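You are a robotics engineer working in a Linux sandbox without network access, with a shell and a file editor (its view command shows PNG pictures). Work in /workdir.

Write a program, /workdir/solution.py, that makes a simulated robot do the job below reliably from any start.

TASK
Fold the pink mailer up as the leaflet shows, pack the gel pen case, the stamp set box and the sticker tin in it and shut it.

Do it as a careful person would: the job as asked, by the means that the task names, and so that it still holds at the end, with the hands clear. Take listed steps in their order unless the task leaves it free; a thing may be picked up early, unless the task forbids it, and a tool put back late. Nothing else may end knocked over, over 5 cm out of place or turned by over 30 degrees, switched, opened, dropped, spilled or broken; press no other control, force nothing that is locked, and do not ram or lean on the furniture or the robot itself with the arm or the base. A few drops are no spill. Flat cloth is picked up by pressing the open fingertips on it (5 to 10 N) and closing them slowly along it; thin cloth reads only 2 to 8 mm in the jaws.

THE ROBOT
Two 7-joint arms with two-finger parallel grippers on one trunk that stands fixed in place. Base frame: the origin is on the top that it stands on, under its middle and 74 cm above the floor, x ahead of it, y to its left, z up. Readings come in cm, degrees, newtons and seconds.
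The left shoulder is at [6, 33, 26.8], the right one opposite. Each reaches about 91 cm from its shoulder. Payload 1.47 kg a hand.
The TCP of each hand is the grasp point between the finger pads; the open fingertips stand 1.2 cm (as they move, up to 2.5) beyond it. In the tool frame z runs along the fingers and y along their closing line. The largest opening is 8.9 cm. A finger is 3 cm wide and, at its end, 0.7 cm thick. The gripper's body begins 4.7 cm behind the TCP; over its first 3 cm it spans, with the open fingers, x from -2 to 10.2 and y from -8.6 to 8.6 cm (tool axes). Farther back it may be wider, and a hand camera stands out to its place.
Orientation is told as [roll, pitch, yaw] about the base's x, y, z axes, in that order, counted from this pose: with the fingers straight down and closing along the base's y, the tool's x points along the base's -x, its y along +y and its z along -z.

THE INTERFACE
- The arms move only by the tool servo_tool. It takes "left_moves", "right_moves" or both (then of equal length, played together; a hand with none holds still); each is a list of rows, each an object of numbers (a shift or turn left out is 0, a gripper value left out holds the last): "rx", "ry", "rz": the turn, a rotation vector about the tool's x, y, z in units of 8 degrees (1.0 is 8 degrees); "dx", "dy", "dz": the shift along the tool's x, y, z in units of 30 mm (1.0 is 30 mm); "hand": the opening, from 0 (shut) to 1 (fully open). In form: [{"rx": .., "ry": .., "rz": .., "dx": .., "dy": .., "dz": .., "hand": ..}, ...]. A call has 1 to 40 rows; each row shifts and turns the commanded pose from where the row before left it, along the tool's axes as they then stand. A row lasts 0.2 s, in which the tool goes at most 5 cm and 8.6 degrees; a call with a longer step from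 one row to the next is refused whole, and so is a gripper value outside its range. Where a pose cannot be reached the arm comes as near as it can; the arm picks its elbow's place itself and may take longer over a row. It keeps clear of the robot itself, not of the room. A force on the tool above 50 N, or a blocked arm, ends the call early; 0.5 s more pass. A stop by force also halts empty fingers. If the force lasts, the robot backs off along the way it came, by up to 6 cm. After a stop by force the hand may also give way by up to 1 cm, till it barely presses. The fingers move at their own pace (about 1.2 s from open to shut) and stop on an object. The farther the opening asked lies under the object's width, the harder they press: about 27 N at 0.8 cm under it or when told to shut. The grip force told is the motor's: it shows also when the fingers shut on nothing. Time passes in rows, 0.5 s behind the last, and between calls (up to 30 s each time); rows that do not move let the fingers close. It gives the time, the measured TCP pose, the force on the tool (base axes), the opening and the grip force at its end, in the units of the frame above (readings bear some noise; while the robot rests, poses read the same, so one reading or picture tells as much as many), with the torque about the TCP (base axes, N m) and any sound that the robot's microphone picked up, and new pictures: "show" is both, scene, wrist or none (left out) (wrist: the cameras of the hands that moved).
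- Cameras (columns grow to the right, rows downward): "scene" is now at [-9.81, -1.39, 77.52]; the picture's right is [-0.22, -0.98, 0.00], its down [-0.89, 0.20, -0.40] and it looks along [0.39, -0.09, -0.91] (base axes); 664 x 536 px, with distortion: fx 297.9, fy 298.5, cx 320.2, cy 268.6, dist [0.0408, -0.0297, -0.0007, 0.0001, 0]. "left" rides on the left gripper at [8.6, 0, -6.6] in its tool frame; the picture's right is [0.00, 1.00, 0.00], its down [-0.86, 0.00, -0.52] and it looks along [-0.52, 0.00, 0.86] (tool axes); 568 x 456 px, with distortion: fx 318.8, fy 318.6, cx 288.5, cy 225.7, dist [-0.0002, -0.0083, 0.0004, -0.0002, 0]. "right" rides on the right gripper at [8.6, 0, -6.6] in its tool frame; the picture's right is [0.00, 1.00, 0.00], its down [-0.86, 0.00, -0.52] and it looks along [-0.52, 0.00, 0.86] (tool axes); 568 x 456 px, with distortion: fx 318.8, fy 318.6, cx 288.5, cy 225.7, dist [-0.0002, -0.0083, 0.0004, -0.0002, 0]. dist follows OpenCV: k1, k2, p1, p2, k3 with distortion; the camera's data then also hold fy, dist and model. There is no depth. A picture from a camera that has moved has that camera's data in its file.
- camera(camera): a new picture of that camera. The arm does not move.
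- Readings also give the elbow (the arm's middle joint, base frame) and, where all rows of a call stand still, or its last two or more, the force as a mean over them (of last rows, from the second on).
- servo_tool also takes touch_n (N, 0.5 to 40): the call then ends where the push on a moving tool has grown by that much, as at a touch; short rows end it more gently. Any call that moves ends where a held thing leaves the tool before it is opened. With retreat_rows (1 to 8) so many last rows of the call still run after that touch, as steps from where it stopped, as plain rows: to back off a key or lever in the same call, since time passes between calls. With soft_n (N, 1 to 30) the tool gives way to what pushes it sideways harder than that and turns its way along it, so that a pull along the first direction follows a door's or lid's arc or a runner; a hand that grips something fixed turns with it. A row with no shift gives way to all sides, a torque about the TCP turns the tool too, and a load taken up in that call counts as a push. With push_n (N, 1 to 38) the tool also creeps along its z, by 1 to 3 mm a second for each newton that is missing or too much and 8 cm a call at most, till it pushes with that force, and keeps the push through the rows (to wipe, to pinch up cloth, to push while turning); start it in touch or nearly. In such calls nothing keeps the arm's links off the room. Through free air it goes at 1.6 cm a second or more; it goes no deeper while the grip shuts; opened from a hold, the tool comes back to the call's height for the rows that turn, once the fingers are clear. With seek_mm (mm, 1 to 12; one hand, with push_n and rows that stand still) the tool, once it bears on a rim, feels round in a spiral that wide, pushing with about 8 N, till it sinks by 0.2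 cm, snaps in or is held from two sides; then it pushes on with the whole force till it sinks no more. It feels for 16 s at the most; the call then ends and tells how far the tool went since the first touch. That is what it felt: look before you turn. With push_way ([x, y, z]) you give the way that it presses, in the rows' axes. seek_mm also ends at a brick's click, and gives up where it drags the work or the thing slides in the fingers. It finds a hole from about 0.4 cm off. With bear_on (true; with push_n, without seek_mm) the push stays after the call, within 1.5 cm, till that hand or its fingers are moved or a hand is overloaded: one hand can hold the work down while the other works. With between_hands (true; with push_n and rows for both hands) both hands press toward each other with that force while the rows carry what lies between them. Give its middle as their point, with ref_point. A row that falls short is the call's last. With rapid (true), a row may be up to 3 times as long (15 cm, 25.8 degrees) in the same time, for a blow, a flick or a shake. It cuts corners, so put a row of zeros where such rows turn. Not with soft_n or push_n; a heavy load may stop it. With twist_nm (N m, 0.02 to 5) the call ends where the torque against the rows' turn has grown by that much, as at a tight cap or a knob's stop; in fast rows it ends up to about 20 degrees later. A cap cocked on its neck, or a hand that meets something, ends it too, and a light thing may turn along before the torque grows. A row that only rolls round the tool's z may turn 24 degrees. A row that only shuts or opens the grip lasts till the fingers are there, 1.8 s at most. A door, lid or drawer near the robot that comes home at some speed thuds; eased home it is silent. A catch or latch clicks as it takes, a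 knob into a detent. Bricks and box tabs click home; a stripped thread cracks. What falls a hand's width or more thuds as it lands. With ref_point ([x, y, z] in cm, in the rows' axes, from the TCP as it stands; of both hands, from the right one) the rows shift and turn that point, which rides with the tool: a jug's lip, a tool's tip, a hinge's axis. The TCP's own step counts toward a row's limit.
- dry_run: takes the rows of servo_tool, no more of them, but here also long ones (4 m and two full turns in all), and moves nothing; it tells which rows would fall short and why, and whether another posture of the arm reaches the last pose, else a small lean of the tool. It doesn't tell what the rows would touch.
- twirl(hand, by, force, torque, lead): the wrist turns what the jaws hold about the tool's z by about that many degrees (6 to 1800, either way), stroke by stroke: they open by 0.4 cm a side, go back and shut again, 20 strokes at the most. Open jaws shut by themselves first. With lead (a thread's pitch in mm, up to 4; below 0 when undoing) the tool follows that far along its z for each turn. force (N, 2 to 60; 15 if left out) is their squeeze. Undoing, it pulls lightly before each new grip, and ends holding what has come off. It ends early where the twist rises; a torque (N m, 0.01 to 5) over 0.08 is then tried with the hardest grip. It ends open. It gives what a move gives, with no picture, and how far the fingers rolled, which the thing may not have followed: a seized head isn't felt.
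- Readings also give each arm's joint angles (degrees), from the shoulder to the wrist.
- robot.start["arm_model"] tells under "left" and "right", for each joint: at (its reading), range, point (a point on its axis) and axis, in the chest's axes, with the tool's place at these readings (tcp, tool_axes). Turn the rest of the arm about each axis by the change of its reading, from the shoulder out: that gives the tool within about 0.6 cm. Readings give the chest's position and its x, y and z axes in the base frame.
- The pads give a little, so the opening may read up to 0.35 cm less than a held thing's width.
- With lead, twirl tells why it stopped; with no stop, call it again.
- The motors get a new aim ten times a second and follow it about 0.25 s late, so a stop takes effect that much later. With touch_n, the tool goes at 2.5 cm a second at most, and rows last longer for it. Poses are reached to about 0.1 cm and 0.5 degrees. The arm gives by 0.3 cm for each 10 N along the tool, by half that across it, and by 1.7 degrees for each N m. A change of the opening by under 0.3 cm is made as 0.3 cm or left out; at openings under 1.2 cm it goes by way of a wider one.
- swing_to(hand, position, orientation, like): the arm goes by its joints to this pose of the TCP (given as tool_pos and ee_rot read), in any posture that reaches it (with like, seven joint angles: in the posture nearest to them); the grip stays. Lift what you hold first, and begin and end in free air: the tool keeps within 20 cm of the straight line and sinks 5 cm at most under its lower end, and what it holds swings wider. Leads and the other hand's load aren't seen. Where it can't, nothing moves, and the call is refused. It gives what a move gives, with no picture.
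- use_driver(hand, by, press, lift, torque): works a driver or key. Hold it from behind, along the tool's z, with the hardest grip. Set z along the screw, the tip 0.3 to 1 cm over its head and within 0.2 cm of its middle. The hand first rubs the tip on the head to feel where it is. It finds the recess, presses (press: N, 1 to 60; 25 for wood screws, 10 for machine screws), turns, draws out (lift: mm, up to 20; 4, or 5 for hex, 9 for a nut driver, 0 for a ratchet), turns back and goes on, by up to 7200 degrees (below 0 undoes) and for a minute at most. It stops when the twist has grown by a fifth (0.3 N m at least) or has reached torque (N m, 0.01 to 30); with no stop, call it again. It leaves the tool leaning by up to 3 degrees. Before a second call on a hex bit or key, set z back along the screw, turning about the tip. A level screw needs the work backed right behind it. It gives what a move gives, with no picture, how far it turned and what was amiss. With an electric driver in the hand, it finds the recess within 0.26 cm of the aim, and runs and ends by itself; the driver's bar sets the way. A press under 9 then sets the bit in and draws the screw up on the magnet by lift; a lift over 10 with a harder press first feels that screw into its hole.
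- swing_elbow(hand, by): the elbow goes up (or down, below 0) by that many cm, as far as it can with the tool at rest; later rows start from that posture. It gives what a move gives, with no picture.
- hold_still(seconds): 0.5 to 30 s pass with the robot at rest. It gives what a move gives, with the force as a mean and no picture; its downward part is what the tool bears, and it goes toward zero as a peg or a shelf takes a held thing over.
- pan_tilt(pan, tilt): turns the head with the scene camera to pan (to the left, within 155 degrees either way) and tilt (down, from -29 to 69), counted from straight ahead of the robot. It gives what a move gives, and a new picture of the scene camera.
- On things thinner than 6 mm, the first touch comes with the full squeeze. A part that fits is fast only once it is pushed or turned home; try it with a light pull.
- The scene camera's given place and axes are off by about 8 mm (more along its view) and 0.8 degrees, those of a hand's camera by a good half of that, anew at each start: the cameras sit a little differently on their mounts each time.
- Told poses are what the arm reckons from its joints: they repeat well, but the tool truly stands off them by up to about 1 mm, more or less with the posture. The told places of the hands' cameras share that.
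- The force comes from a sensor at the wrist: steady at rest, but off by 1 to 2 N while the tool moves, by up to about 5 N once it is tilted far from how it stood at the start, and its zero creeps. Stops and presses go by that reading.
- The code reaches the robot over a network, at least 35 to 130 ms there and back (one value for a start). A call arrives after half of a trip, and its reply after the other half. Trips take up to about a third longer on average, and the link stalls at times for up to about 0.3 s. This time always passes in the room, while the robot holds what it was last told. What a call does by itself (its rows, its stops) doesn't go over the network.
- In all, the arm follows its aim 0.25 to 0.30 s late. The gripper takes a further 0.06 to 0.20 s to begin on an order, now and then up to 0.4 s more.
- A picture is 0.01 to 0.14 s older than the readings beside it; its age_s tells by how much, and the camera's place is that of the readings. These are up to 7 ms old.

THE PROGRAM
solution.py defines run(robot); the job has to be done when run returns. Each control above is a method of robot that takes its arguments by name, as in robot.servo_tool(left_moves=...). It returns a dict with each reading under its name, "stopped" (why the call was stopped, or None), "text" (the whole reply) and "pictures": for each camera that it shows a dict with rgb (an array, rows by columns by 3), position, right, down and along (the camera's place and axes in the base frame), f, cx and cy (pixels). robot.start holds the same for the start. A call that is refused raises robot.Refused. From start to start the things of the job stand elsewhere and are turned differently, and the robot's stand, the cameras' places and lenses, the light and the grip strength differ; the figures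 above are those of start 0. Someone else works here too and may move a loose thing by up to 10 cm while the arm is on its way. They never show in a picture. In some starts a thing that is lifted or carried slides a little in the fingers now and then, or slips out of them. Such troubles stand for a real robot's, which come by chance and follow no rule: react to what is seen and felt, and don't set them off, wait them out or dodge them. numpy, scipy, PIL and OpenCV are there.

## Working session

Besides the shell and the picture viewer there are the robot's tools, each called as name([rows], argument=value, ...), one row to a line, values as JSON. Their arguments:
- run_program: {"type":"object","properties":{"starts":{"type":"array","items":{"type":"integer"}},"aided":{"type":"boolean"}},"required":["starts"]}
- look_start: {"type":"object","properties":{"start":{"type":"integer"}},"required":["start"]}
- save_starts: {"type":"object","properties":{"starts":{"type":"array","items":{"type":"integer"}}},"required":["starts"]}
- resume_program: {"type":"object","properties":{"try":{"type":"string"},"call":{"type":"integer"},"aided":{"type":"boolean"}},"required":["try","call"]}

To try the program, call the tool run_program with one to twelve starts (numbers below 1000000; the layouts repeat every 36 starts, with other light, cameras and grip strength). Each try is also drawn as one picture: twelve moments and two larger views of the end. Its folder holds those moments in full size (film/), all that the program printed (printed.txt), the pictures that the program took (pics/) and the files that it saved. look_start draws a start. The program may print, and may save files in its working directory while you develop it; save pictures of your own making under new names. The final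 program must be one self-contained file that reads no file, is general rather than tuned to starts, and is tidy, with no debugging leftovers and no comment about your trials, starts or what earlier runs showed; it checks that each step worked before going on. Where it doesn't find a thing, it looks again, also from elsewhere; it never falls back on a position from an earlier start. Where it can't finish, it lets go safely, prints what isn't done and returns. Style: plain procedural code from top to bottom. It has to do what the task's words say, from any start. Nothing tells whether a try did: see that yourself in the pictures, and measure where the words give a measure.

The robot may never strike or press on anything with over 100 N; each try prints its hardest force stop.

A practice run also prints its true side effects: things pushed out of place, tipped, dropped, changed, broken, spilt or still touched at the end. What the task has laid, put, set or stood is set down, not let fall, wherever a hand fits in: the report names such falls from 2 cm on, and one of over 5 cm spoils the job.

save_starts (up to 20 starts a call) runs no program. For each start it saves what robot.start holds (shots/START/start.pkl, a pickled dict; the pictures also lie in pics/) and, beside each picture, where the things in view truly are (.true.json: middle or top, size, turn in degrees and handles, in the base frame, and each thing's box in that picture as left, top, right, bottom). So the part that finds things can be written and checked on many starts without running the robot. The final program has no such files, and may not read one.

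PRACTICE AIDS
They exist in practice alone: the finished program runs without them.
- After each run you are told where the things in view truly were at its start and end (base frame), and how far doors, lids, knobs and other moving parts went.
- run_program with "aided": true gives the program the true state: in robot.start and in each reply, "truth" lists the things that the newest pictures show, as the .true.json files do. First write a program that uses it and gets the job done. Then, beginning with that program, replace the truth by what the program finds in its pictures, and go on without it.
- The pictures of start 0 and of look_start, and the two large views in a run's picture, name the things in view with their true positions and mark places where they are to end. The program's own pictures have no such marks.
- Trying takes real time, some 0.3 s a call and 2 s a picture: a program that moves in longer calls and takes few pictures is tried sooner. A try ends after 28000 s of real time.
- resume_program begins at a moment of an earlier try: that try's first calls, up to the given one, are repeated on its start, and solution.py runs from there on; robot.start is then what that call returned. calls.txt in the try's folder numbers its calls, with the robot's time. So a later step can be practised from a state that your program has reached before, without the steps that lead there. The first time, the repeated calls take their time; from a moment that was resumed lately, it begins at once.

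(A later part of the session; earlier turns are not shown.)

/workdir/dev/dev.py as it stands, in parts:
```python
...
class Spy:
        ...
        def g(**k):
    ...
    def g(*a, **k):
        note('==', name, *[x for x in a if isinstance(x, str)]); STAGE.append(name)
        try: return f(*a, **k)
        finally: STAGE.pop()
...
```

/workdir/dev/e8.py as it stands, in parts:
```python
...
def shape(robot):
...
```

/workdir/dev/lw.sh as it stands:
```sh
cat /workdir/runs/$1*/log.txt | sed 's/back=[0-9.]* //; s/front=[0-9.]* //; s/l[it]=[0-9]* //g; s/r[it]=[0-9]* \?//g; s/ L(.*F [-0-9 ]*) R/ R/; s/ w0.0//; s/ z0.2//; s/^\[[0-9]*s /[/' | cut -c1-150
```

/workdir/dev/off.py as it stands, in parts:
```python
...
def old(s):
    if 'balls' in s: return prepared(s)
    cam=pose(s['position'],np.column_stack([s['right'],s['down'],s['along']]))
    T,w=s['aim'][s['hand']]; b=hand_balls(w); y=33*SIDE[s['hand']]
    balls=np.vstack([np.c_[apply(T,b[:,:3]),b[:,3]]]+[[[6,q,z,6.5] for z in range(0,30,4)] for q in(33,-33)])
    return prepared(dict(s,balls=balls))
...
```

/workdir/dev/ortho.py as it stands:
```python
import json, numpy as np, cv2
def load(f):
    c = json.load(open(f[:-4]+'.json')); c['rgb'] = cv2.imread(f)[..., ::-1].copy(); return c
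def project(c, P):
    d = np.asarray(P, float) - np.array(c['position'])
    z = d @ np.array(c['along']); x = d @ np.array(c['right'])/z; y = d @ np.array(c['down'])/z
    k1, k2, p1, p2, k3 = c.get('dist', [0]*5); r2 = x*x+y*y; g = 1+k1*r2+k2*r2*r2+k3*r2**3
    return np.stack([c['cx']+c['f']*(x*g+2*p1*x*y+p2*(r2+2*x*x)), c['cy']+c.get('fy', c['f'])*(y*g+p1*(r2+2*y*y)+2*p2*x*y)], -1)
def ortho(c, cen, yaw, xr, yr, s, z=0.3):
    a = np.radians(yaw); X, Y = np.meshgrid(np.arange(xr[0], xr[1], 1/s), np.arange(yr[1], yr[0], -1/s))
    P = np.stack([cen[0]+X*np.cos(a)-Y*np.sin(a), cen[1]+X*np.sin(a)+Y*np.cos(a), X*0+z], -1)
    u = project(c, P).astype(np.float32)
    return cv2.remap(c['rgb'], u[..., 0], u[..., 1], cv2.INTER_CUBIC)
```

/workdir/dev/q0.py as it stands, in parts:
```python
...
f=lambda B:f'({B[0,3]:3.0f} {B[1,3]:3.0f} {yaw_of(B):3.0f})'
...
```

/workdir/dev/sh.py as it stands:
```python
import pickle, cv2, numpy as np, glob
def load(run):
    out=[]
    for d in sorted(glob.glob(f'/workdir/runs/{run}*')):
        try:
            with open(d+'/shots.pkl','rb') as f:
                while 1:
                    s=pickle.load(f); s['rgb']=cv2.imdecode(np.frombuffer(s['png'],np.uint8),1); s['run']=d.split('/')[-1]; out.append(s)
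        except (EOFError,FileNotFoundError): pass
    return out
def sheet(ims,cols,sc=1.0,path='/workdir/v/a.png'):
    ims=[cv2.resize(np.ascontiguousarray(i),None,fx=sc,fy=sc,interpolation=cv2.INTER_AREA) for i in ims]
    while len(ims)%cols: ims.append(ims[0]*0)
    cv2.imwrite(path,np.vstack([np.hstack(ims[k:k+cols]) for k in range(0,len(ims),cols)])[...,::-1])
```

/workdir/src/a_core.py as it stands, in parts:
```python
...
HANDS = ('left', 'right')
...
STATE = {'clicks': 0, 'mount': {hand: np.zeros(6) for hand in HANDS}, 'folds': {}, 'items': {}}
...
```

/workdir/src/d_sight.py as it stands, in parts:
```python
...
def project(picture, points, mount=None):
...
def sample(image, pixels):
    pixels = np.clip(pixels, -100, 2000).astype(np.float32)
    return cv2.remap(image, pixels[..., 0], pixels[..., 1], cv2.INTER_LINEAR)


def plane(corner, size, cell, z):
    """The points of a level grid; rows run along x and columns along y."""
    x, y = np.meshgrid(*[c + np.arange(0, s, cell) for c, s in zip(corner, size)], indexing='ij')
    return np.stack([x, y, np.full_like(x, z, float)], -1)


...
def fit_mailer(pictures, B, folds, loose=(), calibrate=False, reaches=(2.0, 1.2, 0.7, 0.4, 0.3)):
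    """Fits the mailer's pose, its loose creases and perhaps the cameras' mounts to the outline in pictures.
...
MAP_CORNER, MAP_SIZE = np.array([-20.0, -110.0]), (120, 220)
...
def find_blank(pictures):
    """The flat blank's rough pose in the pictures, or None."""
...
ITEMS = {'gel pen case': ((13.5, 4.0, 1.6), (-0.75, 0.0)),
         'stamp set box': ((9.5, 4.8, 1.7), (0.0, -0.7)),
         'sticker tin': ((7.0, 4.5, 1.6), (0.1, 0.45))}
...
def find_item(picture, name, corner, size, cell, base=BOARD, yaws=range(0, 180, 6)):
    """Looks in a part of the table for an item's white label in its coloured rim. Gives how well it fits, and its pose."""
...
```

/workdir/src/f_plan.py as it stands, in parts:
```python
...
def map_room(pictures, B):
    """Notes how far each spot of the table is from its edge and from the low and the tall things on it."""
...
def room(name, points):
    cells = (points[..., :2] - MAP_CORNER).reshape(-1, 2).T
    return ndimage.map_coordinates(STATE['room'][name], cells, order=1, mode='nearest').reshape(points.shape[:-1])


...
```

```bash
cd /workdir/dev; cat ../runs/073*/log.txt | sed 's/^\[[0-9]*s /[/' | cut -c1-200 | head -80
```

```text
--- live 63 117.8 117.9
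[c63] look l ok 0.71 moved(-0.1 0.0 -0) back=67 | true (-0.3 -0.2 z0.1 y0 t1) back=66
[c63] plan inner 0 [] (np.float64(0.0), np.float64(0.1))
[c63] == fold_ears left
[c65]   L(8.5 16.0 11.03 w0.0 F 0 -1 -1) R(5.4 -3.7 3.03 w0.3 F -1 0 2) (-0.3 -0.2 z0.1 y0 t1) back=65.9 front=90.1
[c67]   L(8.4 13.2 3.15 w0.0 F 0 -0 -0) R(5.4 -3.7 3.03 w0.3 F -0 1 2) (-0.3 -0.2 z0.1 y0 t1) back=65.9 front=90.1
[c69]   L(4.8 13.1 3.16 w0.0 F 2 -1 -1) R(5.3 -3.7 2.97 w0.3 F -2 1 2) (-0.5 -0.2 z0.1 y0 t1) back=66.0 front=90.3 lfe=27
[c71]   L(2.2 11.6 3.15 w0.0 F 1 0 -1) R(5.4 -3.8 3.03 w0.3 F -2 -1 2) (-0.3 -0.3 z0.1 y0 t0) back=66.2 front=90.1 lfe=64
[c73]   L(0.6 9.7 3.11 w0.0 F 0 0 -1) R(5.4 -3.7 3.03 w0.3 F 0 -0 2) (-0.3 -0.2 z0.1 y0 t0) back=66.4 front=90.1 lfe=88
[c75]   L(0.7 7.5 3.11 w0.0 F -1 0 -0) R(5.4 -3.8 3.04 w0.3 F 0 -1 1) (-0.3 -0.2 z0.1 y0 t0) back=66.7 front=90.2 lfe=123
[c77]   L(1.7 5.9 3.12 w0.0 F -1 -0 -1) R(5.5 -3.7 3.04 w0.3 F 0 -0 2) (-0.3 -0.2 z0.1 y0 t0) back=66.9 front=90.2 lfe=149
[c79]   L(2.9 5.2 3.12 w0.0 F -1 0 -0) R(5.4 -3.7 3.02 w0.3 F 0 -1 2) (-0.3 -0.2 z0.1 y0 t0) back=67.1 front=90.2 lfe=167
[c82]   L(1.0 6.1 2.94 w0.0 F -0 -1 -1) R(5.4 -3.7 3.01 w0.3 F 0 1 2) (-0.3 -0.2 z0.1 y0 t1) back=67.3 front=90.3 lfe=141
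[c84]   L(0.0 9.1 3.54 w0.0 F 0 -1 -1) R(5.4 -3.7 3.02 w0.3 F 0 1 2) (-0.3 -0.2 z0.1 y0 t1) back=67.4 front=90.3 lfe=97
[c86]   L(-0.0 12.1 5.01 w0.0 F 0 -1 -1) R(5.4 -3.7 3.03 w0.3 F -1 -0 2) (-0.3 -0.2 z0.1 y0 t1) back=67.5 front=90.2 lfe=95
[c88]   L(-1.0 17.5 4.00 w0.0 F 0 -1 -1) R(5.4 -3.7 3.02 w0.3 F -0 0 2) (-0.3 -0.2 z0.1 y0 t1) back=67.7 front=90.3 lfe=95
[c90]   L(-9.4 17.5 3.00 w0.0 F 0 -1 -1) R(5.4 -3.7 3.03 w0.3 F 0 0 1) (-0.3 -0.2 z0.1 y0 t1) back=67.9 front=90.2 lfe=95
[c92]   L(-9.4 13.2 1.49 w0.0 F 0 -1 -1) R(5.4 -3.7 3.03 w0.3 F -0 2 2) (-0.3 -0.2 z0.1 y0 t0) back=68.2 front=90.2 lfe=95
[c94]   L(-5.4 13.1 1.44 w0.0 F -1 -0 -1) R(5.5 -3.8 3.03 w0.3 F 1 0 1) (-0.3 -0.1 z0.1 y-1 t0) back=80.0 front=90.4 lbe=33 lfe=95
[c96]   L(-3.0 11.7 2.20 w0.0 F -0 0 -0) R(5.4 -3.7 3.00 w0.3 F 0 0 2) (-0.4 -0.1 z0.1 y0 t1) back=80.3 front=90.4 lbe=66 lfe=95
[c98]   L(-1.4 9.6 2.85 w0.0 F -0 0 -0) R(5.4 -3.7 3.02 w0.3 F -0 -1 2) (-0.3 -0.2 z0.1 y0 t1) back=79.2 front=90.3 lbe=89 lfe=95
[c100]   L(-1.6 7.5 2.78 w0.0 F 0 0 -1) R(5.4 -3.7 3.03 w0.3 F 0 -1 2) (-0.3 -0.2 z0.1 y0 t1) back=77.4 front=90.3 lbe=119 lfe=95
[c102]   L(-2.5 5.9 2.43 w0.0 F 0 0 -0) R(5.4 -3.7 3.03 w0.3 F -0 -1 1) (-0.3 -0.2 z0.1 y0 t1) back=75.4 front=90.2 lbe=143 lfe=95
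[c104]   L(-3.5 5.3 1.99 w0.0 F 1 -0 -1) R(5.4 -3.7 3.03 w0.3 F -1 1 2) (-0.3 -0.2 z0.1 y0 t1) back=71.6 front=90.2 lbe=159 lfe=95
[c107]   L(-2.0 5.4 3.00 w0.0 F 0 -0 -1) R(5.4 -3.7 3.03 w0.3 F -1 0 2) (-0.3 -0.2 z0.1 y0 t1) back=70.0 front=90.1 lbe=140 lfe=95
[c109]   L(-1.2 5.5 8.96 w0.0 F 0 -0 -1) R(5.4 -3.7 3.03 w0.3 F -1 -0 2) (-0.3 -0.2 z0.1 y0 t1) back=69.3 front=90.2 lbe=90 lfe=95
[c111]   L(-0.0 17.5 10.97 w0.0 F 0 -1 -1) R(5.4 -3.7 3.02 w0.3 F 0 1 2) (-0.3 -0.2 z0.1 y0 t1) back=69.6 front=90.3 lbe=90 lfe=95
[c114] look l ok 0.81 moved(0.1 0.0 0) back=78 | true (-0.4 -0.2 z0.1 y0 t1) back=77
[c114] == take_ears left
[c116]   L(6.0 16.9 21.99 w0.0 F 0 -0 -0) R(6.0 -3.7 3.04 w0.3 F -0 0 1) (-0.4 -0.2 z0.2 y0 t0) back=75.8 front=77.5 lfe=95
[c118]   L(0.1 9.0 10.02 w4.0 F -0 0 0) R(6.0 -3.7 3.04 w0.3 F -0 1 1) (-0.4 -0.1 z0.2 y0 t0) back=75.5 front=77.5 lfe=95
[c120]   L(0.0 9.0 1.99 w4.0 F -0 0 0) R(6.0 -3.7 3.04 w0.3 F -0 1 2) (-0.4 -0.1 z0.2 y0 t0) back=75.5 front=77.5 lfe=95
[c122]   L(0.0 9.0 1.97 w1.0 F -0 -0 0) R(6.0 -3.7 3.04 w0.3 F -1 0 2) (-0.4 -0.1 z0.2 y0 t0) back=75.5 front=77.5 lfe=95
[c126]   L(0.1 9.0 2.00 w0.3 F -0 -0 0) R(6.0 -3.8 10.98 w3.0 F -0 0 0) (-0.5 -0.2 z0.2 y-1 t0) back=75.4 front=77.4
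[c128]   L(0.1 9.0 1.97 w0.3 F -1 1 3) R(6.0 -3.7 10.95 w3.0 F -0 0 0) (-0.5 -0.2 z0.1 y-1 t0) back=75.4 front=77.4
[c130]   L(0.1 8.9 1.90 w0.3 F 0 -0 4) R(6.0 -3.7 10.95 w3.0 F -0 0 0) (-0.5 -0.2 z0.1 y-1 t1) back=75.6 front=77.2
[c132]   L(0.2 9.0 1.76 w0.3 F 1 -0 4) R(6.0 -3.7 10.95 w3.0 F -0 0 0) (-0.5 -0.2 z0.0 y-1 t3) back=76.1 front=76.8
[c134]   L(0.3 8.9 1.56 w0.3 F 2 0 5) R(6.0 -3.7 10.95 w3.0 F -0 0 0) (-0.5 -0.2 z-0.1 y-1 t5) back=76.8 front=76.4
[c136]   L(0.4 8.9 1.29 w0.3 F 2 -0 5) R(6.0 -3.7 10.95 w3.0 F -0 1 0) (-0.5 -0.2 z-0.3 y-1 t7) back=77.7 front=76.3
[c138]   L(0.4 8.9 1.07 w0.3 F 3 -0 6) R(6.0 -3.7 10.95 w3.0 F -0 0 0) (-0.5 -0.2 z-0.4 y-1 t9) back=78.7 front=76.3
[c140]   L(0.4 9.0 0.96 w0.3 F 3 -0 7) R(6.0 -3.7 10.95 w3.0 F -0 0 0) (-0.6 -0.2 z-0.4 y-1 t10) back=79.0 front=76.3
[c142]   L(0.4 8.9 0.89 w0.3 F 3 1 8) R(6.0 -3.7 10.95 w3.0 F -0 0 0) (-0.6 -0.2 z-0.5 y-1 t11) back=79.2 front=76.3
[c144]   L(0.4 8.9 0.86 w0.3 F 3 0 8) R(6.0 -3.7 10.95 w3.0 F -0 0 0) (-0.6 -0.2 z-0.5 y-1 t11) back=79.3 front=76.3
[c144]   pressed 8 0.07 0.9
[c146]   L(0.2 9.0 0.92 w0.3 F 1 1 2) R(6.0 -3.7 10.95 w3.0 F -0 0 0) (-0.7 -0.2 z-0.4 y0 t11) back=79.4 front=76.3
[c148] look r BAD 0.47 moved(0.0 0.0 0) | true (-0.7 -0.2 z-0.4 y0 t11) front=76 back=79
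[c150] look r ok 0.71 moved(0.2 -0.3 -0) | true (-0.9 0.1 z-0.4 y0 t11) front=76 back=79
[c150] == bend_lid_back right
[c155] look r ok 0.62 moved(-0.5 -0.3 -2) lid=-23 | true (-0.8 0.2 z-0.3 y1 t9) front=77 back=79 lid=-20
[c155] == fold_ears right
[c157]   L(-0.1 9.4 1.11 w0.3 F -0 -0 6) R(8.4 -16.0 10.98 w0.0 F -0 0 0) (-0.8 0.2 z-0.3 y2 t9) back=78.8 front=76.8
[c159]   L(-0.2 9.5 0.89 w0.3 F -0 0 3) R(8.7 -13.4 3.43 w0.0 F 3 -2 7) (-0.9 0.3 z-0.4 y2 t14) back=79.3 front=75.7
[c161]   L(-0.1 9.6 0.84 w0.3 F -0 -0 1) R(4.8 -13.0 3.16 w0.0 F -0 0 0) (-0.9 0.3 z-0.4 y3 t16) back=79.7 front=74.9
[c163]   L(-0.1 9.6 0.83 w0.3 F -0 -0 2) R(2.3 -11.5 3.16 w0.0 F -0 0 1) (-0.9 0.3 z-0.4 y2 t17) back=79.7 front=74.9
[c165]   L(-0.1 9.6 0.84 w0.3 F -0 -0 1) R(0.6 -9.6 3.17 w0.0 F -0 -0 0) (-0.9 0.3 z-0.4 y2 t16) back=79.7 front=74.9
[c167]   L(-0.1 9.6 0.84 w0.3 F -0 -0 2) R(0.8 -7.4 3.12 w0.0 F -0 0 1) (-0.9 0.3 z-0.4 y2 t17) back=79.7 front=74.9
[c169]   L(-0.1 9.6 0.84 w0.3 F -0 0 1) R(1.9 -5.8 3.13 w0.0 F 0 0 0) (-0.9 0.3 z-0.4 y2 t16) back=79.7 front=74.9
[c171]   L(-0.1 9.6 0.84 w0.3 F -0 0 1) R(2.9 -5.1 3.14 w0.0 F -0 0 1) (-0.9 0.3 z-0.4 y2 t17) back=79.7 front=74.9
[c174]   L(-0.1 9.6 0.84 w0.3 F -0 -0 1) R(1.0 -5.9 3.03 w0.0 F -0 0 1) (-0.9 0.3 z-0.4 y2 t17) back=79.7 front=74.9
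[c176]   L(-0.1 9.6 0.84 w0.3 F -0 -0 2) R(0.1 -9.0 3.53 w0.0 F -0 0 0) (-0.9 0.3 z-0.4 y2 t17) front=74.9
[c178]   L(-0.1 9.6 0.84 w0.3 F -0 -0 2) R(0.0 -12.0 4.96 w0.0 F -0 0 0) (-0.9 0.3 z-0.4 y3 t17) front=74.9
[c180]   L(-0.1 9.6 0.84 w0.3 F -0 0 2) R(-1.0 -17.5 3.99 w0.0 F -0 0 1) (-0.9 0.3 z-0.4 y3 t17) back=79.7 front=74.9
[c182]   L(-0.1 9.6 0.83 w0.3 F -0 0 2) R(-9.4 -17.4 3.01 w0.0 F -0 0 1) (-0.9 0.3 z-0.4 y3 t17) back=79.7 front=74.9
[c184]   L(-0.1 9.6 0.84 w0.3 F -0 0 1) R(-9.0 -13.2 1.97 w0.0 F -0 0 0) (-0.9 0.3 z-0.4 y3 t17) back=79.7 front=74.9
[c186]   L(-0.0 9.7 0.78 w0.4 F 1 2 1) R(-4.8 -13.0 1.93 w0.0 F -2 -1 1) (-0.1 0.1 z-0.7 y7 t17) back=79.8 front=75.0 lbe=87 lfe=88 rbe=17
[c188]   L(-0.0 9.6 0.80 w0.4 F 1 1 1) R(-2.2 -11.5 1.93 w0.0 F -1 -1 0) (0.0 0.1 z-0.7 y8 t17) lbe=86 lfe=87 rbe=63
[c190]   L(-0.0 9.7 0.78 w0.4 F 1 2 1) R(-0.5 -9.5 1.92 w0.0 F -1 -2 0) (0.0 0.2 z-0.7 y8 t17) lbe=86 lfe=87 rbe=100
[c192]   L(-0.1 9.6 0.79 w0.4 F 0 1 1) R(-0.7 -7.4 1.96 w0.0 F -0 -1 0) (-0.5 0.3 z-0.6 y5 t16) back=79.6 front=74.8 lbe=89 rbe=125
[c194]   L(-0.1 9.6 0.80 w0.3 F 0 1 1) R(-1.7 -5.9 1.87 w0.0 F 1 -0 1) (-0.5 0.3 z-0.6 y5 t16) back=79.6 front=74.8 lbe=89 rbe=149
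[c196]   L(-0.0 9.6 0.80 w0.3 F 0 0 1) R(-2.8 -5.1 1.96 w0.0 F 1 -1 1) (-0.6 0.2 z-0.5 y4 t16) back=79.6 front=74.8 lbe=89 rbe=163
[c199]   L(-0.1 9.6 0.81 w0.3 F 0 0 1) R(-1.9 -5.4 3.02 w0.0 F 0 0 0) (-0.7 0.2 z-0.5 y4 t16) back=79.6 front=74.8 lbe=89 rbe=152
[c201]   L(-0.1 9.6 0.84 w0.4 F -0 0 2) R(-1.1 -5.3 9.02 w0.0 F -0 0 0) (-1.3 0.5 z-0.3 y-0 t16) back=79.5 front=74.8 lid=-17 rbe=94
[c203]   L(-0.1 9.6 0.83 w0.4 F -0 0 2) R(0.0 -17.5 11.04 w0.0 F -0 0 0) (-1.3 0.5 z-0.3 y-0 t16) back=79.4 front=74.7
[c205] look r BAD 0.39 moved(0.0 0.0 0) lid=-23 | true (-1.3 0.5 z-0.4 y-0 t16) front=75 back=79 lid=-17
[c207] look r BAD 0.43 moved(0.0 0.0 0) lid=-23 | true (-1.3 0.5 z-0.3 y-0 t16) front=75 back=79 lid=-17 rfe=1
[c209] look r BAD 0.42 moved(0.0 0.0 0) lid=-23 | true (-1.3 0.5 z-0.4 y-0 t16) front=75 back=79 lid=-17 rfe=1
[c209] TROUBLE the mailer is not to be seen as it should be
```

View /workdir/runs/073_start13/film.png

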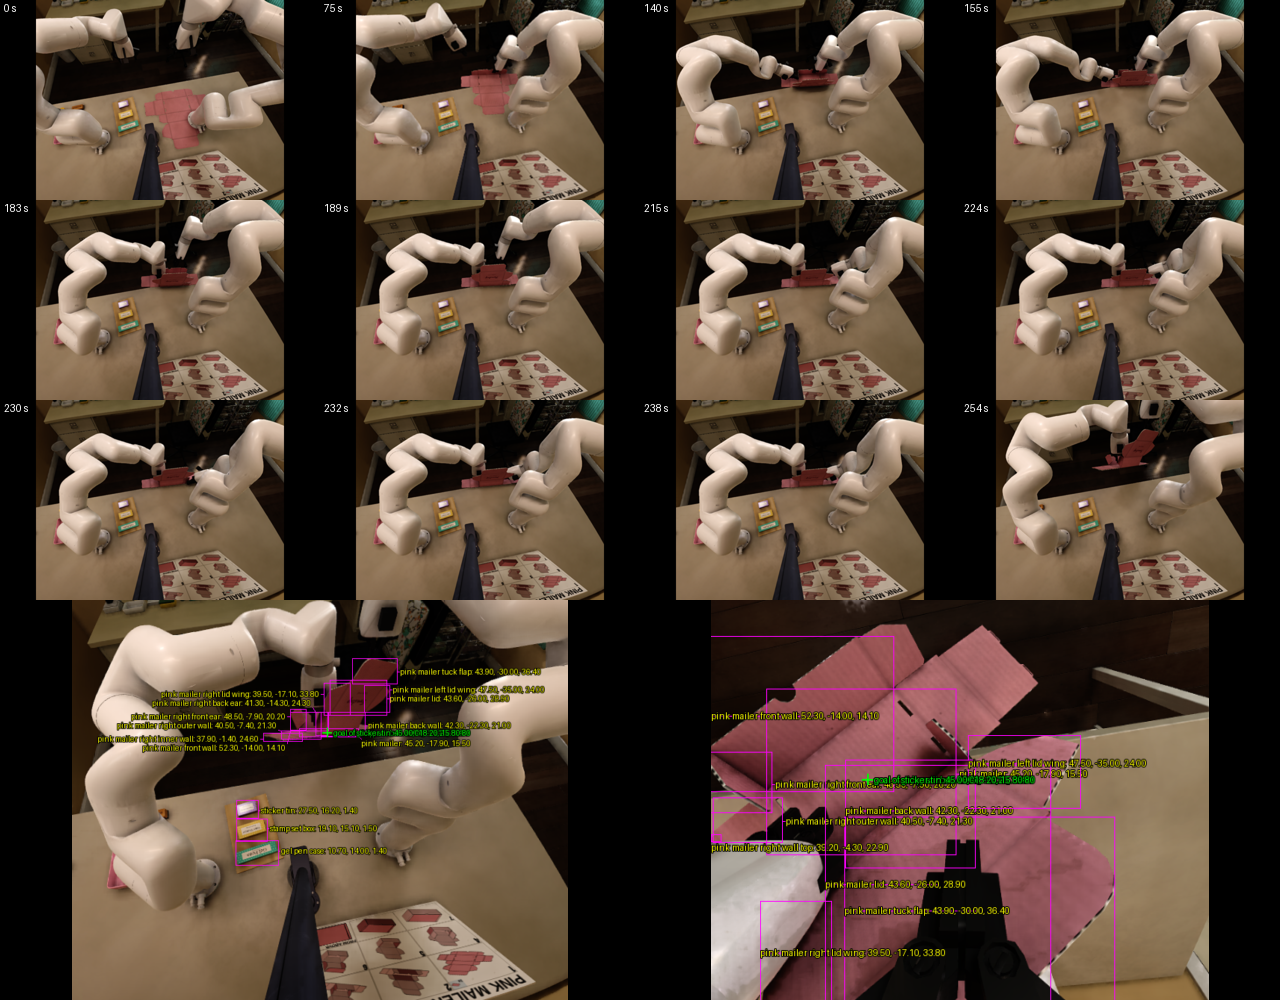

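```bash
cd /workdir/dev; cat off.py maps.py mock.py; ls ../shots | head -50; ls ../shots/13; cat ../shots/13/pics/*scene*.true.json | head -c 1500
```

```text
# offline helpers
import sys, glob, time; sys.path.insert(0,'/workdir/dev')
import numpy as np, cv2
def note(*a): print(*a)
for f in sorted(glob.glob('/workdir/src/*.py')): exec(open(f).read())
from sh import load, sheet
STATE['mount']={h:np.zeros(6) for h in HANDS}
def old(s):
    if 'balls' in s: return prepared(s)
    cam=pose(s['position'],np.column_stack([s['right'],s['down'],s['along']]))
    T,w=s['aim'][s['hand']]; b=hand_balls(w); y=33*SIDE[s['hand']]
    balls=np.vstack([np.c_[apply(T,b[:,:3]),b[:,3]]]+[[[6,q,z,6.5] for z in range(0,30,4)] for q in(33,-33)])
    return prepared(dict(s,balls=balls))
def tr(s,n='pink mailer'):
    return next((t for t in s['truth'] if t['name']==n),None)
def tbox(s):
    m=tr(s); return flat_pose(*m['centre'][:2],m['yaw']%180-90) if m else None
def err(B,T):
    d=inverse(T)@B; return f'({d[0,3]:5.2f} {d[1,3]:5.2f} {yaw_of(d):4.1f})'
def overlay(p,B,folds,reach=0.4):
    im=p['rgb'].copy(); im[p['free']<.5]=im[p['free']<.5]//2+np.uint8([0,0,70])
    for n,T in panel_poses(folds).items():
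        cv2.polylines(im,[np.clip(project(p,apply(B@T,[(x,y,.15) for x,y in PANELS[n][3]]))*16,-3e4,3e4).astype(np.int32)],True,(0,255,255),1,cv2.LINE_AA,4)
    for e in match_edges(p,B,folds,None,reach)[2]: cv2.circle(im,(int(e[0]+.5),int(e[1]+.5)),1,(255,255,0),-1)
    return im
from ortho import *
import pickle
tiles=[]
import sys
for i in map(int,sys.argv[1:]):
    c=load(f'../shots/{i}/pics/000_scene.png'); s=3.3
    im=ortho(c,[0,0],0,(-25,95),(-95,75),s,z=0)
    T={}
    for k in ['scene','left','right']:
        for t in json.load(open(f'../shots/{i}/pics/000_{k}.true.json'))['things']: T[t['name']]=t
    px=lambda p:(int((p[0]+25)*s),int((75-p[1])*s))
    m=T['pink mailer'];a=np.radians(m['yaw']-90);R=np.array([[np.cos(a),-np.sin(a)],[np.sin(a),np.cos(a)]])
    half=[(12.4,9.3),(10.7,14.6),(5.9,14.6),(5.3,23.5),(-5.3,23.5),(-5.9,14.6),(-21.2,14.25),(-23.6,8),(-29.7,8)]
    P=np.array(half+[(u,-v) for u,v in half[::-1]])@R.T+m['centre'][:2]
    cv2.polylines(im,[np.array([px(p) for p in P])],True,(255,0,0),1)
    for y,col in ((33,(0,255,0)),(-33,(0,128,255))):
        cv2.circle(im,px((6,y)),int(6.3*s),col,1); cv2.circle(im,px((6,y)),int(72*s),col,1)
    im=np.ascontiguousarray(np.rot90(im)); cv2.putText(im,str(i),(5,20),0,0.7,(255,255,0),2); tiles.append(im)
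while len(tiles)%3: tiles.append(tiles[0]*0)
cv2.imwrite('../v/a.png',np.vstack([np.hstack(tiles[k:k+3]) for k in range(0,len(tiles),3)])[...,::-1])
# a kinematic stand-in for the robot: catches Python errors and shows stretches and gaps
import sys
from q0 import *
import off
G=vars(off)
class Mock:
    class Refused(Exception): pass
    def __init__(s,st):
        s.T={h:measured(h) for h in HANDS}; s.w={h:8.88 for h in HANDS}; s.t=0; s.st=st; s.worst={}
    def out(s):
        r=dict(s.st,stopped=None,text='heard click click',time=s.t)
        for h in HANDS:
            r[h+'_tool_pos']=s.T[h][:3,3].copy(); r[h+'_ee_rot']=Rotation.from_matrix(s.T[h][:3,:3]@TOOL_DOWN).as_euler('xyz',degrees=True)
            r[h+'_gripper_width']=max(s.w[h],s.floor()); j=np.array(s.st[h+'_joint angles']); j[6]=SIDE[h]*wrist_roll(h,s.T[h]); r[h+'_joint angles']=j
        return r
    def floor(s):
        fr=sys._getframe(); 
        while fr:
            n=fr.f_code.co_name
            if n in('pick','put'): return ITEMS[fr.f_locals['name']][0][1]
            if n in('roll_side','take_side'): return 1.0
            fr=fr.f_back
        return .3
    def stage(s):
        fr=sys._getframe(); n=[]
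        while fr: n.append(fr.f_code.co_name); fr=fr.f_back
        return '.'.join([x for x in n[::-1] if x not in('<module>','run','fold_tray','move','move_hands','follow','nudge','servo_tool','stage','see','pack','pack_item','travel','go_to')][:2])
    def see(s):
        W={}
        for h in HANDS:
            b=hand_balls(s.w[h]); W[h]=np.c_[apply(s.T[h],b[:,:3]),b[:,3]]; L=stretch(h,s.T[h])
            for k,v in (('far',LONGEST+1.5-L),('near',L-SHORTEST+.5),('roll',(172-abs(wrist_roll(h,s.T[h])))/5),('col',(column_gap(W[h])-W[h][:,3]).min()-2)):
                if v<0: key=(s.stage(),h[0],k); s.worst[key]=min(s.worst.get(key,0),v)
        a,b=W.values(); v=(np.linalg.norm(a[:,None,:3]-b[None,:,:3],axis=-1)-a[:,3:]-b[:,3]).min()-1
        if v<0: key=(s.stage(),'-','hands'); s.worst[key]=min(s.worst.get(key,0),v)
    def servo_tool(s,left_moves=None,right_moves=None,**k):
        n=len(left_moves or right_moves); assert n<=40
        for i in range(n):
            for h,m in (('left',left_moves),('right',right_moves)):
                if m:
                    r=m[i]; d=np.array([r.get(c,0) for c in('dx','dy','dz')])*3; a=np.array([r.get(c,0) for c in('rx','ry','rz')])*8
                    assert np.linalg.norm(d)<=5 and np.linalg.norm(a)<=8.6
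                    s.T[h]=s.T[h]@pose(d,Rotation.from_rotvec(a,degrees=True).as_matrix()); s.w[h]=r.get('hand',s.w[h]/FULL)*FULL
            s.see()
        s.t+=.2*n+.6; return s.out()
    def hold_still(s,seconds): s.t+=seconds; return s.out()
    def swing_to(s,hand,position,orientation,like):
        s.T[hand]=pose(position,Rotation.from_euler('xyz',orientation,degrees=True).as_matrix()@TOOL_DOWN); s.t+=5; return s.out()
LOG=[]
G.update(note=lambda *a:LOG.append(a),check_item=lambda *a:0,take_picture=lambda h:None,look=lambda *a,**k:True,sticks_out=lambda *a:False,untwist=lambda h:0,spot_item=lambda *a:0.0,press_down=lambda h,f:nudge(h,-.5*Z),print=lambda *a:0)
def fake_survey():
    for h in HANDS: swing(h,sided(h,[fingers_at([42,36,45],tool_axes(Z*cos(25)-X*sin(25),X))])[0]); STATE['aim'][h]=aim(h)[0],0.0
def fake_calibrate(lead):
    for h in (lead,OTHER[lead]):
        for way in (LOOKOUT,OVERLOOK,LOOKOUT): go_to(h,way)
def fake_begin(robot): STATE['robot']=robot; STATE['aim']={h:(measured(h),8.88) for h in HANDS}
G.update(survey=fake_survey,calibrate=fake_calibrate,begin=fake_begin)
for i in map(int,sys.argv[1:]):
    STATE['box']=setup(i); STATE['folds']={}; LOG.clear(); m=Mock(STATE['reply']); b0=f(STATE['box'])
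    run(m)
    print(i,b0,'->',f(STATE['box']),f'{m.t:.0f}s',''.join(a[1][0] for a in LOG if a[0]=='  with'),''.join(str(a[1]) if len(a)>1 else 'H' for a in LOG if 'cross' in a[0]),'; '.join(f'{" ".join(k)} {v:.0f}' for k,v in m.worst.items()),[a for a in LOG if a[0]=='TROUBLE' or a[0]=='lead' and (a[2]>5 or len(a[3])>1)],flush=True)
0
1
10
109
11
12
13
14
145
15
16
17
18
181
19
2
20
21
22
23
24
25
26
27
28
29
3
30
31
32
33
34
35
37
4
5
6
7
73
8
9
pics
start.pkl
{"time_s": 0.0, "things": [{"name": "pink mailer", "centre": [19.8, -22.3, 0.2], "size": [19.1, 11.5, 0.3], "yaw": 88.0, "tilt": 0, "foot_top_z": [0.0, 0.3], "box": [339, 257, 415, 306]}, {"name": "gel pen case", "centre": [10.7, 14.0, 1.4], "size": [13.5, 4.0, 1.6], "yaw": 97.0, "tilt": 0, "foot_top_z": [0.6, 2.2], "box": [219, 322, 276, 355]}, {"name": "pink mailer inside", "top": [19.4, -22.3, 0.3], "size": [14.7, 8.8], "yaw": 88.0}, {"name": "stamp set box", "centre": [19.1, 15.1, 1.5], "size": [9.5, 4.8, 1.7], "yaw": 97.0, "tilt": 0, "foot_top_z": [0.6, 2.3], "box": [220, 293, 261, 323]}, {"name": "sticker tin", "centre": [27.5, 16.2, 1.4], "size": [7.0, 4.5, 1.6], "yaw": 97.0, "tilt": 0, "foot_top_z": [0.6, 2.2], "box": [220, 269, 249, 292]}, {"name": "pink mailer front wall", "centre": [28.9, -22.7, 0.2], "moves": "turns", "axis": [-0.04, -1.0, 0.0], "pivot": [25.6, -22.6, 0.2], "now": 0.0, "shut_open": [90.0, 0.0], "box": [336, 238, 403, 267]}, {"name": "pink mailer left front ear", "centre": [28.3, -34.5, 0.2], "handles": [[27.8, -36.4, 0.2]], "moves": "turns", "axis": [-1.0, 0.04, 0.0], "pivot": [28.6, -31.9, 0.2], "now": -0.0, "shut_open": [90.0, 0.0], "box": [397, 238, 420, 256]}, {"name": "pink mailer right front ear", "centre": [29.3, -10.9, 0.2], "handles": [[28.9, -8.9, 0.2]], "moves": "turns", "axis":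 [1.0, -0.04, 0.0], "pivot": [29.4, -13.5, 0.2], "now": -0.0, "shut_open": [90.0, 0.0], "box": [318, 247, 340, 269]}, {"name": "pink mailer right inner wall", "c
```

```bash
cd /workdir/dev; cat q0.py sh.py tape.py; cat > r1.py <<'E'
# room maps from the survey pictures of runs
from off import *
tiles=[]
for run in sys.argv[1:]:
    S=[s for s in load(run) if s['tag'].startswith('survey')]
    P=[old(s) for s in S]; STATE['mount']={h:np.zeros(6) for h in HANDS}
    STATE['items']={}
    for n in ITEMS:
        STATE['items'][n]=max((find_item(p,n,MAP_CORNER,MAP_SIZE,0.4) for p in P),key=lambda f:f[0])[1]
    B=fit_mailer(P,find_blank(P),{})[0]; map_room(P,B)
    s=3; g=plane(MAP_CORNER,MAP_SIZE,1/s,0.0); im=np.zeros(g.shape,np.uint8); near=np.full(g.shape[:2],np.inf)
    for p in P:
        px=project(p,g); d=np.where(sample(p['free'],px)>.99,np.linalg.norm(g-p['position'],axis=-1),np.inf); m=d<near; im[m]=sample(p['rgb'],px)[m]; near=np.minimum(near,d)
    for k,c in (('table',(0,255,0)),('low',(0,255,255)),('tall',(255,0,0))):
        r=room(k,g); im[np.abs(r)<0.35]=c
    for x in range(0,100,20): cv2.line(im,(0,(x+20)*s),(20,(x+20)*s),(255,255,255))
    im=np.ascontiguousarray(im[::-1,::-1]); cv2.putText(im,run,(25,20),0,.6,(255,255,0),2); tiles.append(im)
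sheet(tiles,2,1.0)
E
python3 r1.py 072_start13 072_start4 072_start9 072_start12 072_start10 072_start15
```

```text
from off import *
import pickle, lay
def setup(i):
    st=pickle.load(open(f'../shots/{i}/start.pkl','rb')); STATE['reply']=st; load_arms(st); STATE['mount']['scene']=np.zeros(6)
    p=prepared(dict(st['pictures']['scene'],hand='scene',balls=np.vstack([robot_balls(h)*[1,1,1,1.25] for h in HANDS]+[[[-7,0,z,6] for z in range(0,60,4)]])))
    T=lay.things(i); m=T['pink mailer']; B=flat_pose(*m['centre'][:2],m['yaw']%180-90)
    STATE['items']={n:flat_pose(*T[n]['centre'][:2],T[n]['yaw'],BOARD) for n in ITEMS}
    map_room([p],B)
    # truth for the board, caddy
    cells=plane(MAP_CORNER,MAP_SIZE,1.0,0.0); S=STATE['items']['stamp set box']; q=apply(inverse(S),cells); mask=(abs(q[...,0])<8.3)&(abs(q[...,1])<13.3)
    STATE['room']['low']=ndimage.distance_transform_edt(~mask)-ndimage.distance_transform_edt(mask)
    mask=np.zeros_like(mask); mask[0,0]=1
    for n in ('caddy','burnisher'):
        if n in T: q=apply(inverse(flat_pose(*T[n]['centre'][:2],T[n]['yaw'])),cells); mask|=(abs(q[...,0])<T[n]['size'][0]/2+.5)&(abs(q[...,1])<T[n]['size'][1]/2+.5)
    STATE['room']['tall']=ndimage.distance_transform_edt(~mask)-ndimage.distance_transform_edt(mask)
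    return B
f=lambda B:f'({B[0,3]:3.0f} {B[1,3]:3.0f} {yaw_of(B):3.0f})'
if __name__=='__main__':
  for i in map(int,sys.argv[1:]):
    B=setup(i); t=time.time(); lead='right' if B[1,3]<0 else 'left'
    out=f'{i:2d} {f(B)} lift '+' '.join(f'{h[0]}{lifting_unease(h,B[None]).min():.0f}/{lifting_unease(h,B[None]).argmin()}' for h in (lead,OTHER[lead]))
    for lying,fn in ((FLAT,lambda F:tipping_unease(lead,F).min(0)),(WALLED,lambda F:walls_unease(lead,F)),(FORMED,lambda F:closing_unease(lead,F))):
        STATE['box']=B; path=plan_slide(lead,lying); B=path[-1] if path else B
        out+=f" | {f(B) if path else '     stay    '} p{STATE['planned'][0]:4.1f} u{fn(B[None])[0]:3.0f} c{crowding(B[None],lying)[0]:3.0f}"
    print(out,f'{time.time()-t:.0f}s',flush=True)
import pickle, cv2, numpy as np, glob
def load(run):
    out=[]
    for d in sorted(glob.glob(f'/workdir/runs/{run}*')):
        try:
            with open(d+'/shots.pkl','rb') as f:
                while 1:
                    s=pickle.load(f); s['rgb']=cv2.imdecode(np.frombuffer(s['png'],np.uint8),1); s['run']=d.split('/')[-1]; out.append(s)
        except (EOFError,FileNotFoundError): pass
    return out
def sheet(ims,cols,sc=1.0,path='/workdir/v/a.png'):
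    ims=[cv2.resize(np.ascontiguousarray(i),None,fx=sc,fy=sc,interpolation=cv2.INTER_AREA) for i in ims]
    while len(ims)%cols: ims.append(ims[0]*0)
    cv2.imwrite(path,np.vstack([np.hstack(ims[k:k+cols]) for k in range(0,len(ims),cols)])[...,::-1])
import pickle,sys,glob,numpy as np
def tape(run):
    out=[]
    with open(glob.glob(f'/workdir/runs/{run}*/tape.pkl')[0],'rb') as f:
        try:
            while 1: out.append(pickle.load(f))
        except EOFError: return out
if __name__=='__main__':
    T=tape(sys.argv[1]); h=sys.argv[2]; last=None
    for k,(n,r) in enumerate(T):
        if isinstance(r,dict) and int(sys.argv[3])<=k<=int(sys.argv[4]) and h+'_joint angles' in r:
            j=np.round(r[h+'_joint angles']).astype(int)
            if last is None or np.abs(j-last).max()>int(sys.argv[5]): print(k,n[:5],round(r['time']),j,np.round(r[h+'_tool_pos']),np.round(r[h+'_elbow'])); last=j
```

View /workdir/v/a.png

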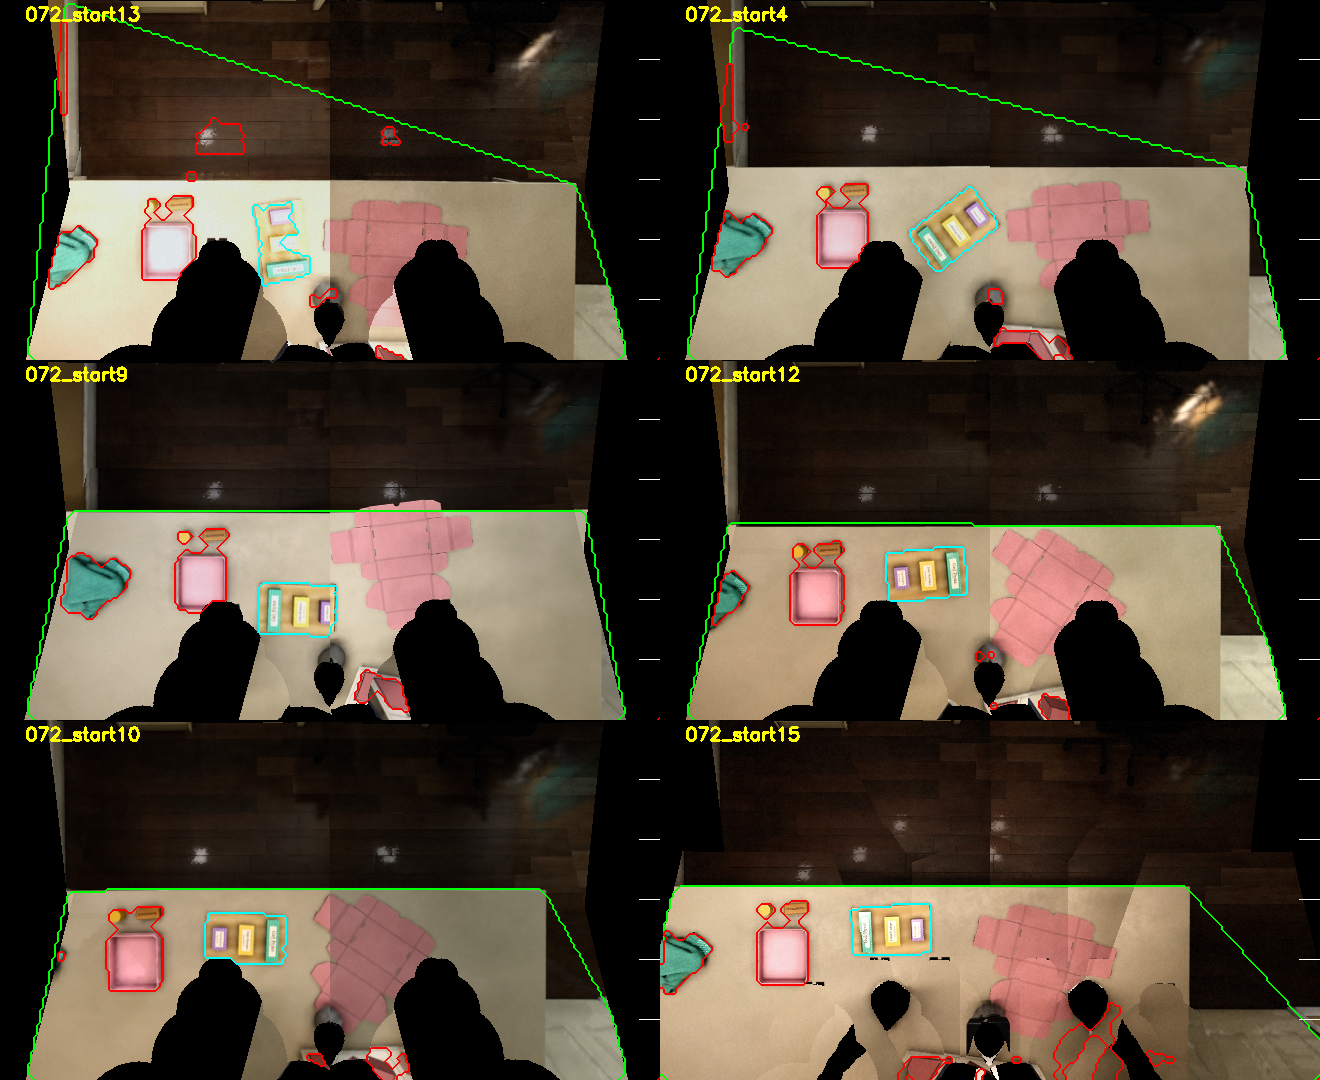

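```bash
cd /workdir/dev; cat > r2.py <<'E'
from ortho import *
import sys
tiles=[]
for i in range(36):
    c=load(f'../shots/{i}/pics/000_scene.png'); s=1.25
    im=ortho(c,[0,0],0,(-25,110),(-100,80),s,z=0)
    im=np.ascontiguousarray(np.rot90(im)); 
    for x in (40,60,80): cv2.line(im,(0,int((110-x)*s)),(12,int((110-x)*s)),(255,255,255))
    cv2.putText(im,str(i),(15,15),0,0.5,(255,255,0),2); tiles.append(im)
cv2.imwrite('../v/a.png',np.vstack([np.hstack(tiles[k:k+6]) for k in range(0,len(tiles),6)])[...,::-1])
E
python3 r2.py; tail -12 ../runs/072_start15/log.txt | cut -c1-400; python3 tape.py 072_start15 right 30 200 8
```

```text
[152s c73] plan inner 0 [] (np.float64(0.0), np.float64(2.3))
[152s c73] == fold_ears left
[179s c81] look l ok 0.88 moved(-0.1 0.1 -0) back=80 | true (-0.1 -0.1 z0.2 y-0 t0) back=78
[179s c81] == take_ears left
[194s c94]   pressed 13 0.05 1.13
[199s c97] look r ok 0.87 moved(0.1 -0.2 -0) | true (-0.2 0.0 z0.2 y-0 t0)
[199s c97] == bend_lid_back right
[212s c102] look r ok 0.95 moved(-0.2 -0.0 -0) lid=-26 | true (-0.2 -0.1 z0.2 y0 t0) lid=-21
[212s c102] == fold_ears right
[225s c105] short: right 11.2 [ 80.   51.1 -92.3 174.4  87.6 103.3 -85.4] ["right hand out of reach, approached as far as the arm can: row 12 (row 12: the arm would meet the robot's body; short by 1.1 cm and 0.0 degrees)", "right joints allow a turn about the tool's z of: [130.0, 0.0]"]
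[225s c105] TROUBLE the right hand could not go its way
[230s c108] short: right 20.4 [ 80.1  51.1 -92.4 174.4  87.6 103.3 -85.3] ["right hand out of reach, approached as far as the arm can: row 1 (row 1: the arm would meet the robot's body; short by 2.9 cm and 0.0 degrees)", "right joints allow a turn about the tool's z of: [130.0, 0.0]"]
30 servo 71 [-21 -39  40 158  29  61  99] [ 32. -24.  14.] [ -7. -24.  52.]
38 servo 80 [-36  -5  66 162  17  23 117] [ 32. -20.   2.] [  8. -29.  56.]
44 servo 88 [-19 -25  56 164  38  38 107] [ 30. -19.   6.] [ -2. -26.  54.]
45 servo 92 [-23 -29  38 171  50  52  78] [ 26. -23.   5.] [ -2. -26.  54.]
46 servo 94 [-30 -17  39 164  43  48  79] [ 29. -25.   5.] [  3. -28.  56.]
50 servo 105 [-24  15  42 137  16  40 105] [ 42. -15.   5.] [ 18. -34.  54.]
51 servo 106 [-24   3  48 150  28  22  97] [ 41. -15.   5.] [ 12. -31.  56.]
58 servo 116 [  2 -60  40 167  51  60 103] [ 26. -13.  17.] [-18. -30.  45.]
66 servo 129 [ 33 -59  29 178  38  48 126] [ 21. -12.  13.] [-14. -44.  46.]
68 servo 143 [ 11   2  14 150  33  23  93] [ 41. -15.   5.] [ 12. -30.  56.]
82 servo 180 [  9   8  11 140  27  38  96] [ 42. -15.   5.] [ 15. -31.  55.]
87 servo 188 [  8  -3  10 138  24  50 101] [ 42. -15.  13.] [  9. -32.  56.]
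96 servo 199 [ 10 -30 -16 145  19  64  -5] [ 39. -29.  24.] [ -4. -36.  55.]
98 servo 203 [  2 -33   3 176  68  64 -25] [ 25. -14.  13.] [ -6. -33.  54.]
100 servo 210 [-11 -19 -13 157  49  69 -45] [ 35. -28.  16.] [  1. -33.  56.]
101 servo 212 [-12 -28   3 144  29  68 -13] [ 39. -29.  24.] [ -3. -31.  55.]
103 servo 216 [  2   6   0 156  86  51 -67] [ 37. -18.   5.] [ 14. -33.  55.]
105 servo 225 [ 80  51 -92 174  88 103 -85] [ 24. -25.   4.] [ 15. -12.  45.]
```

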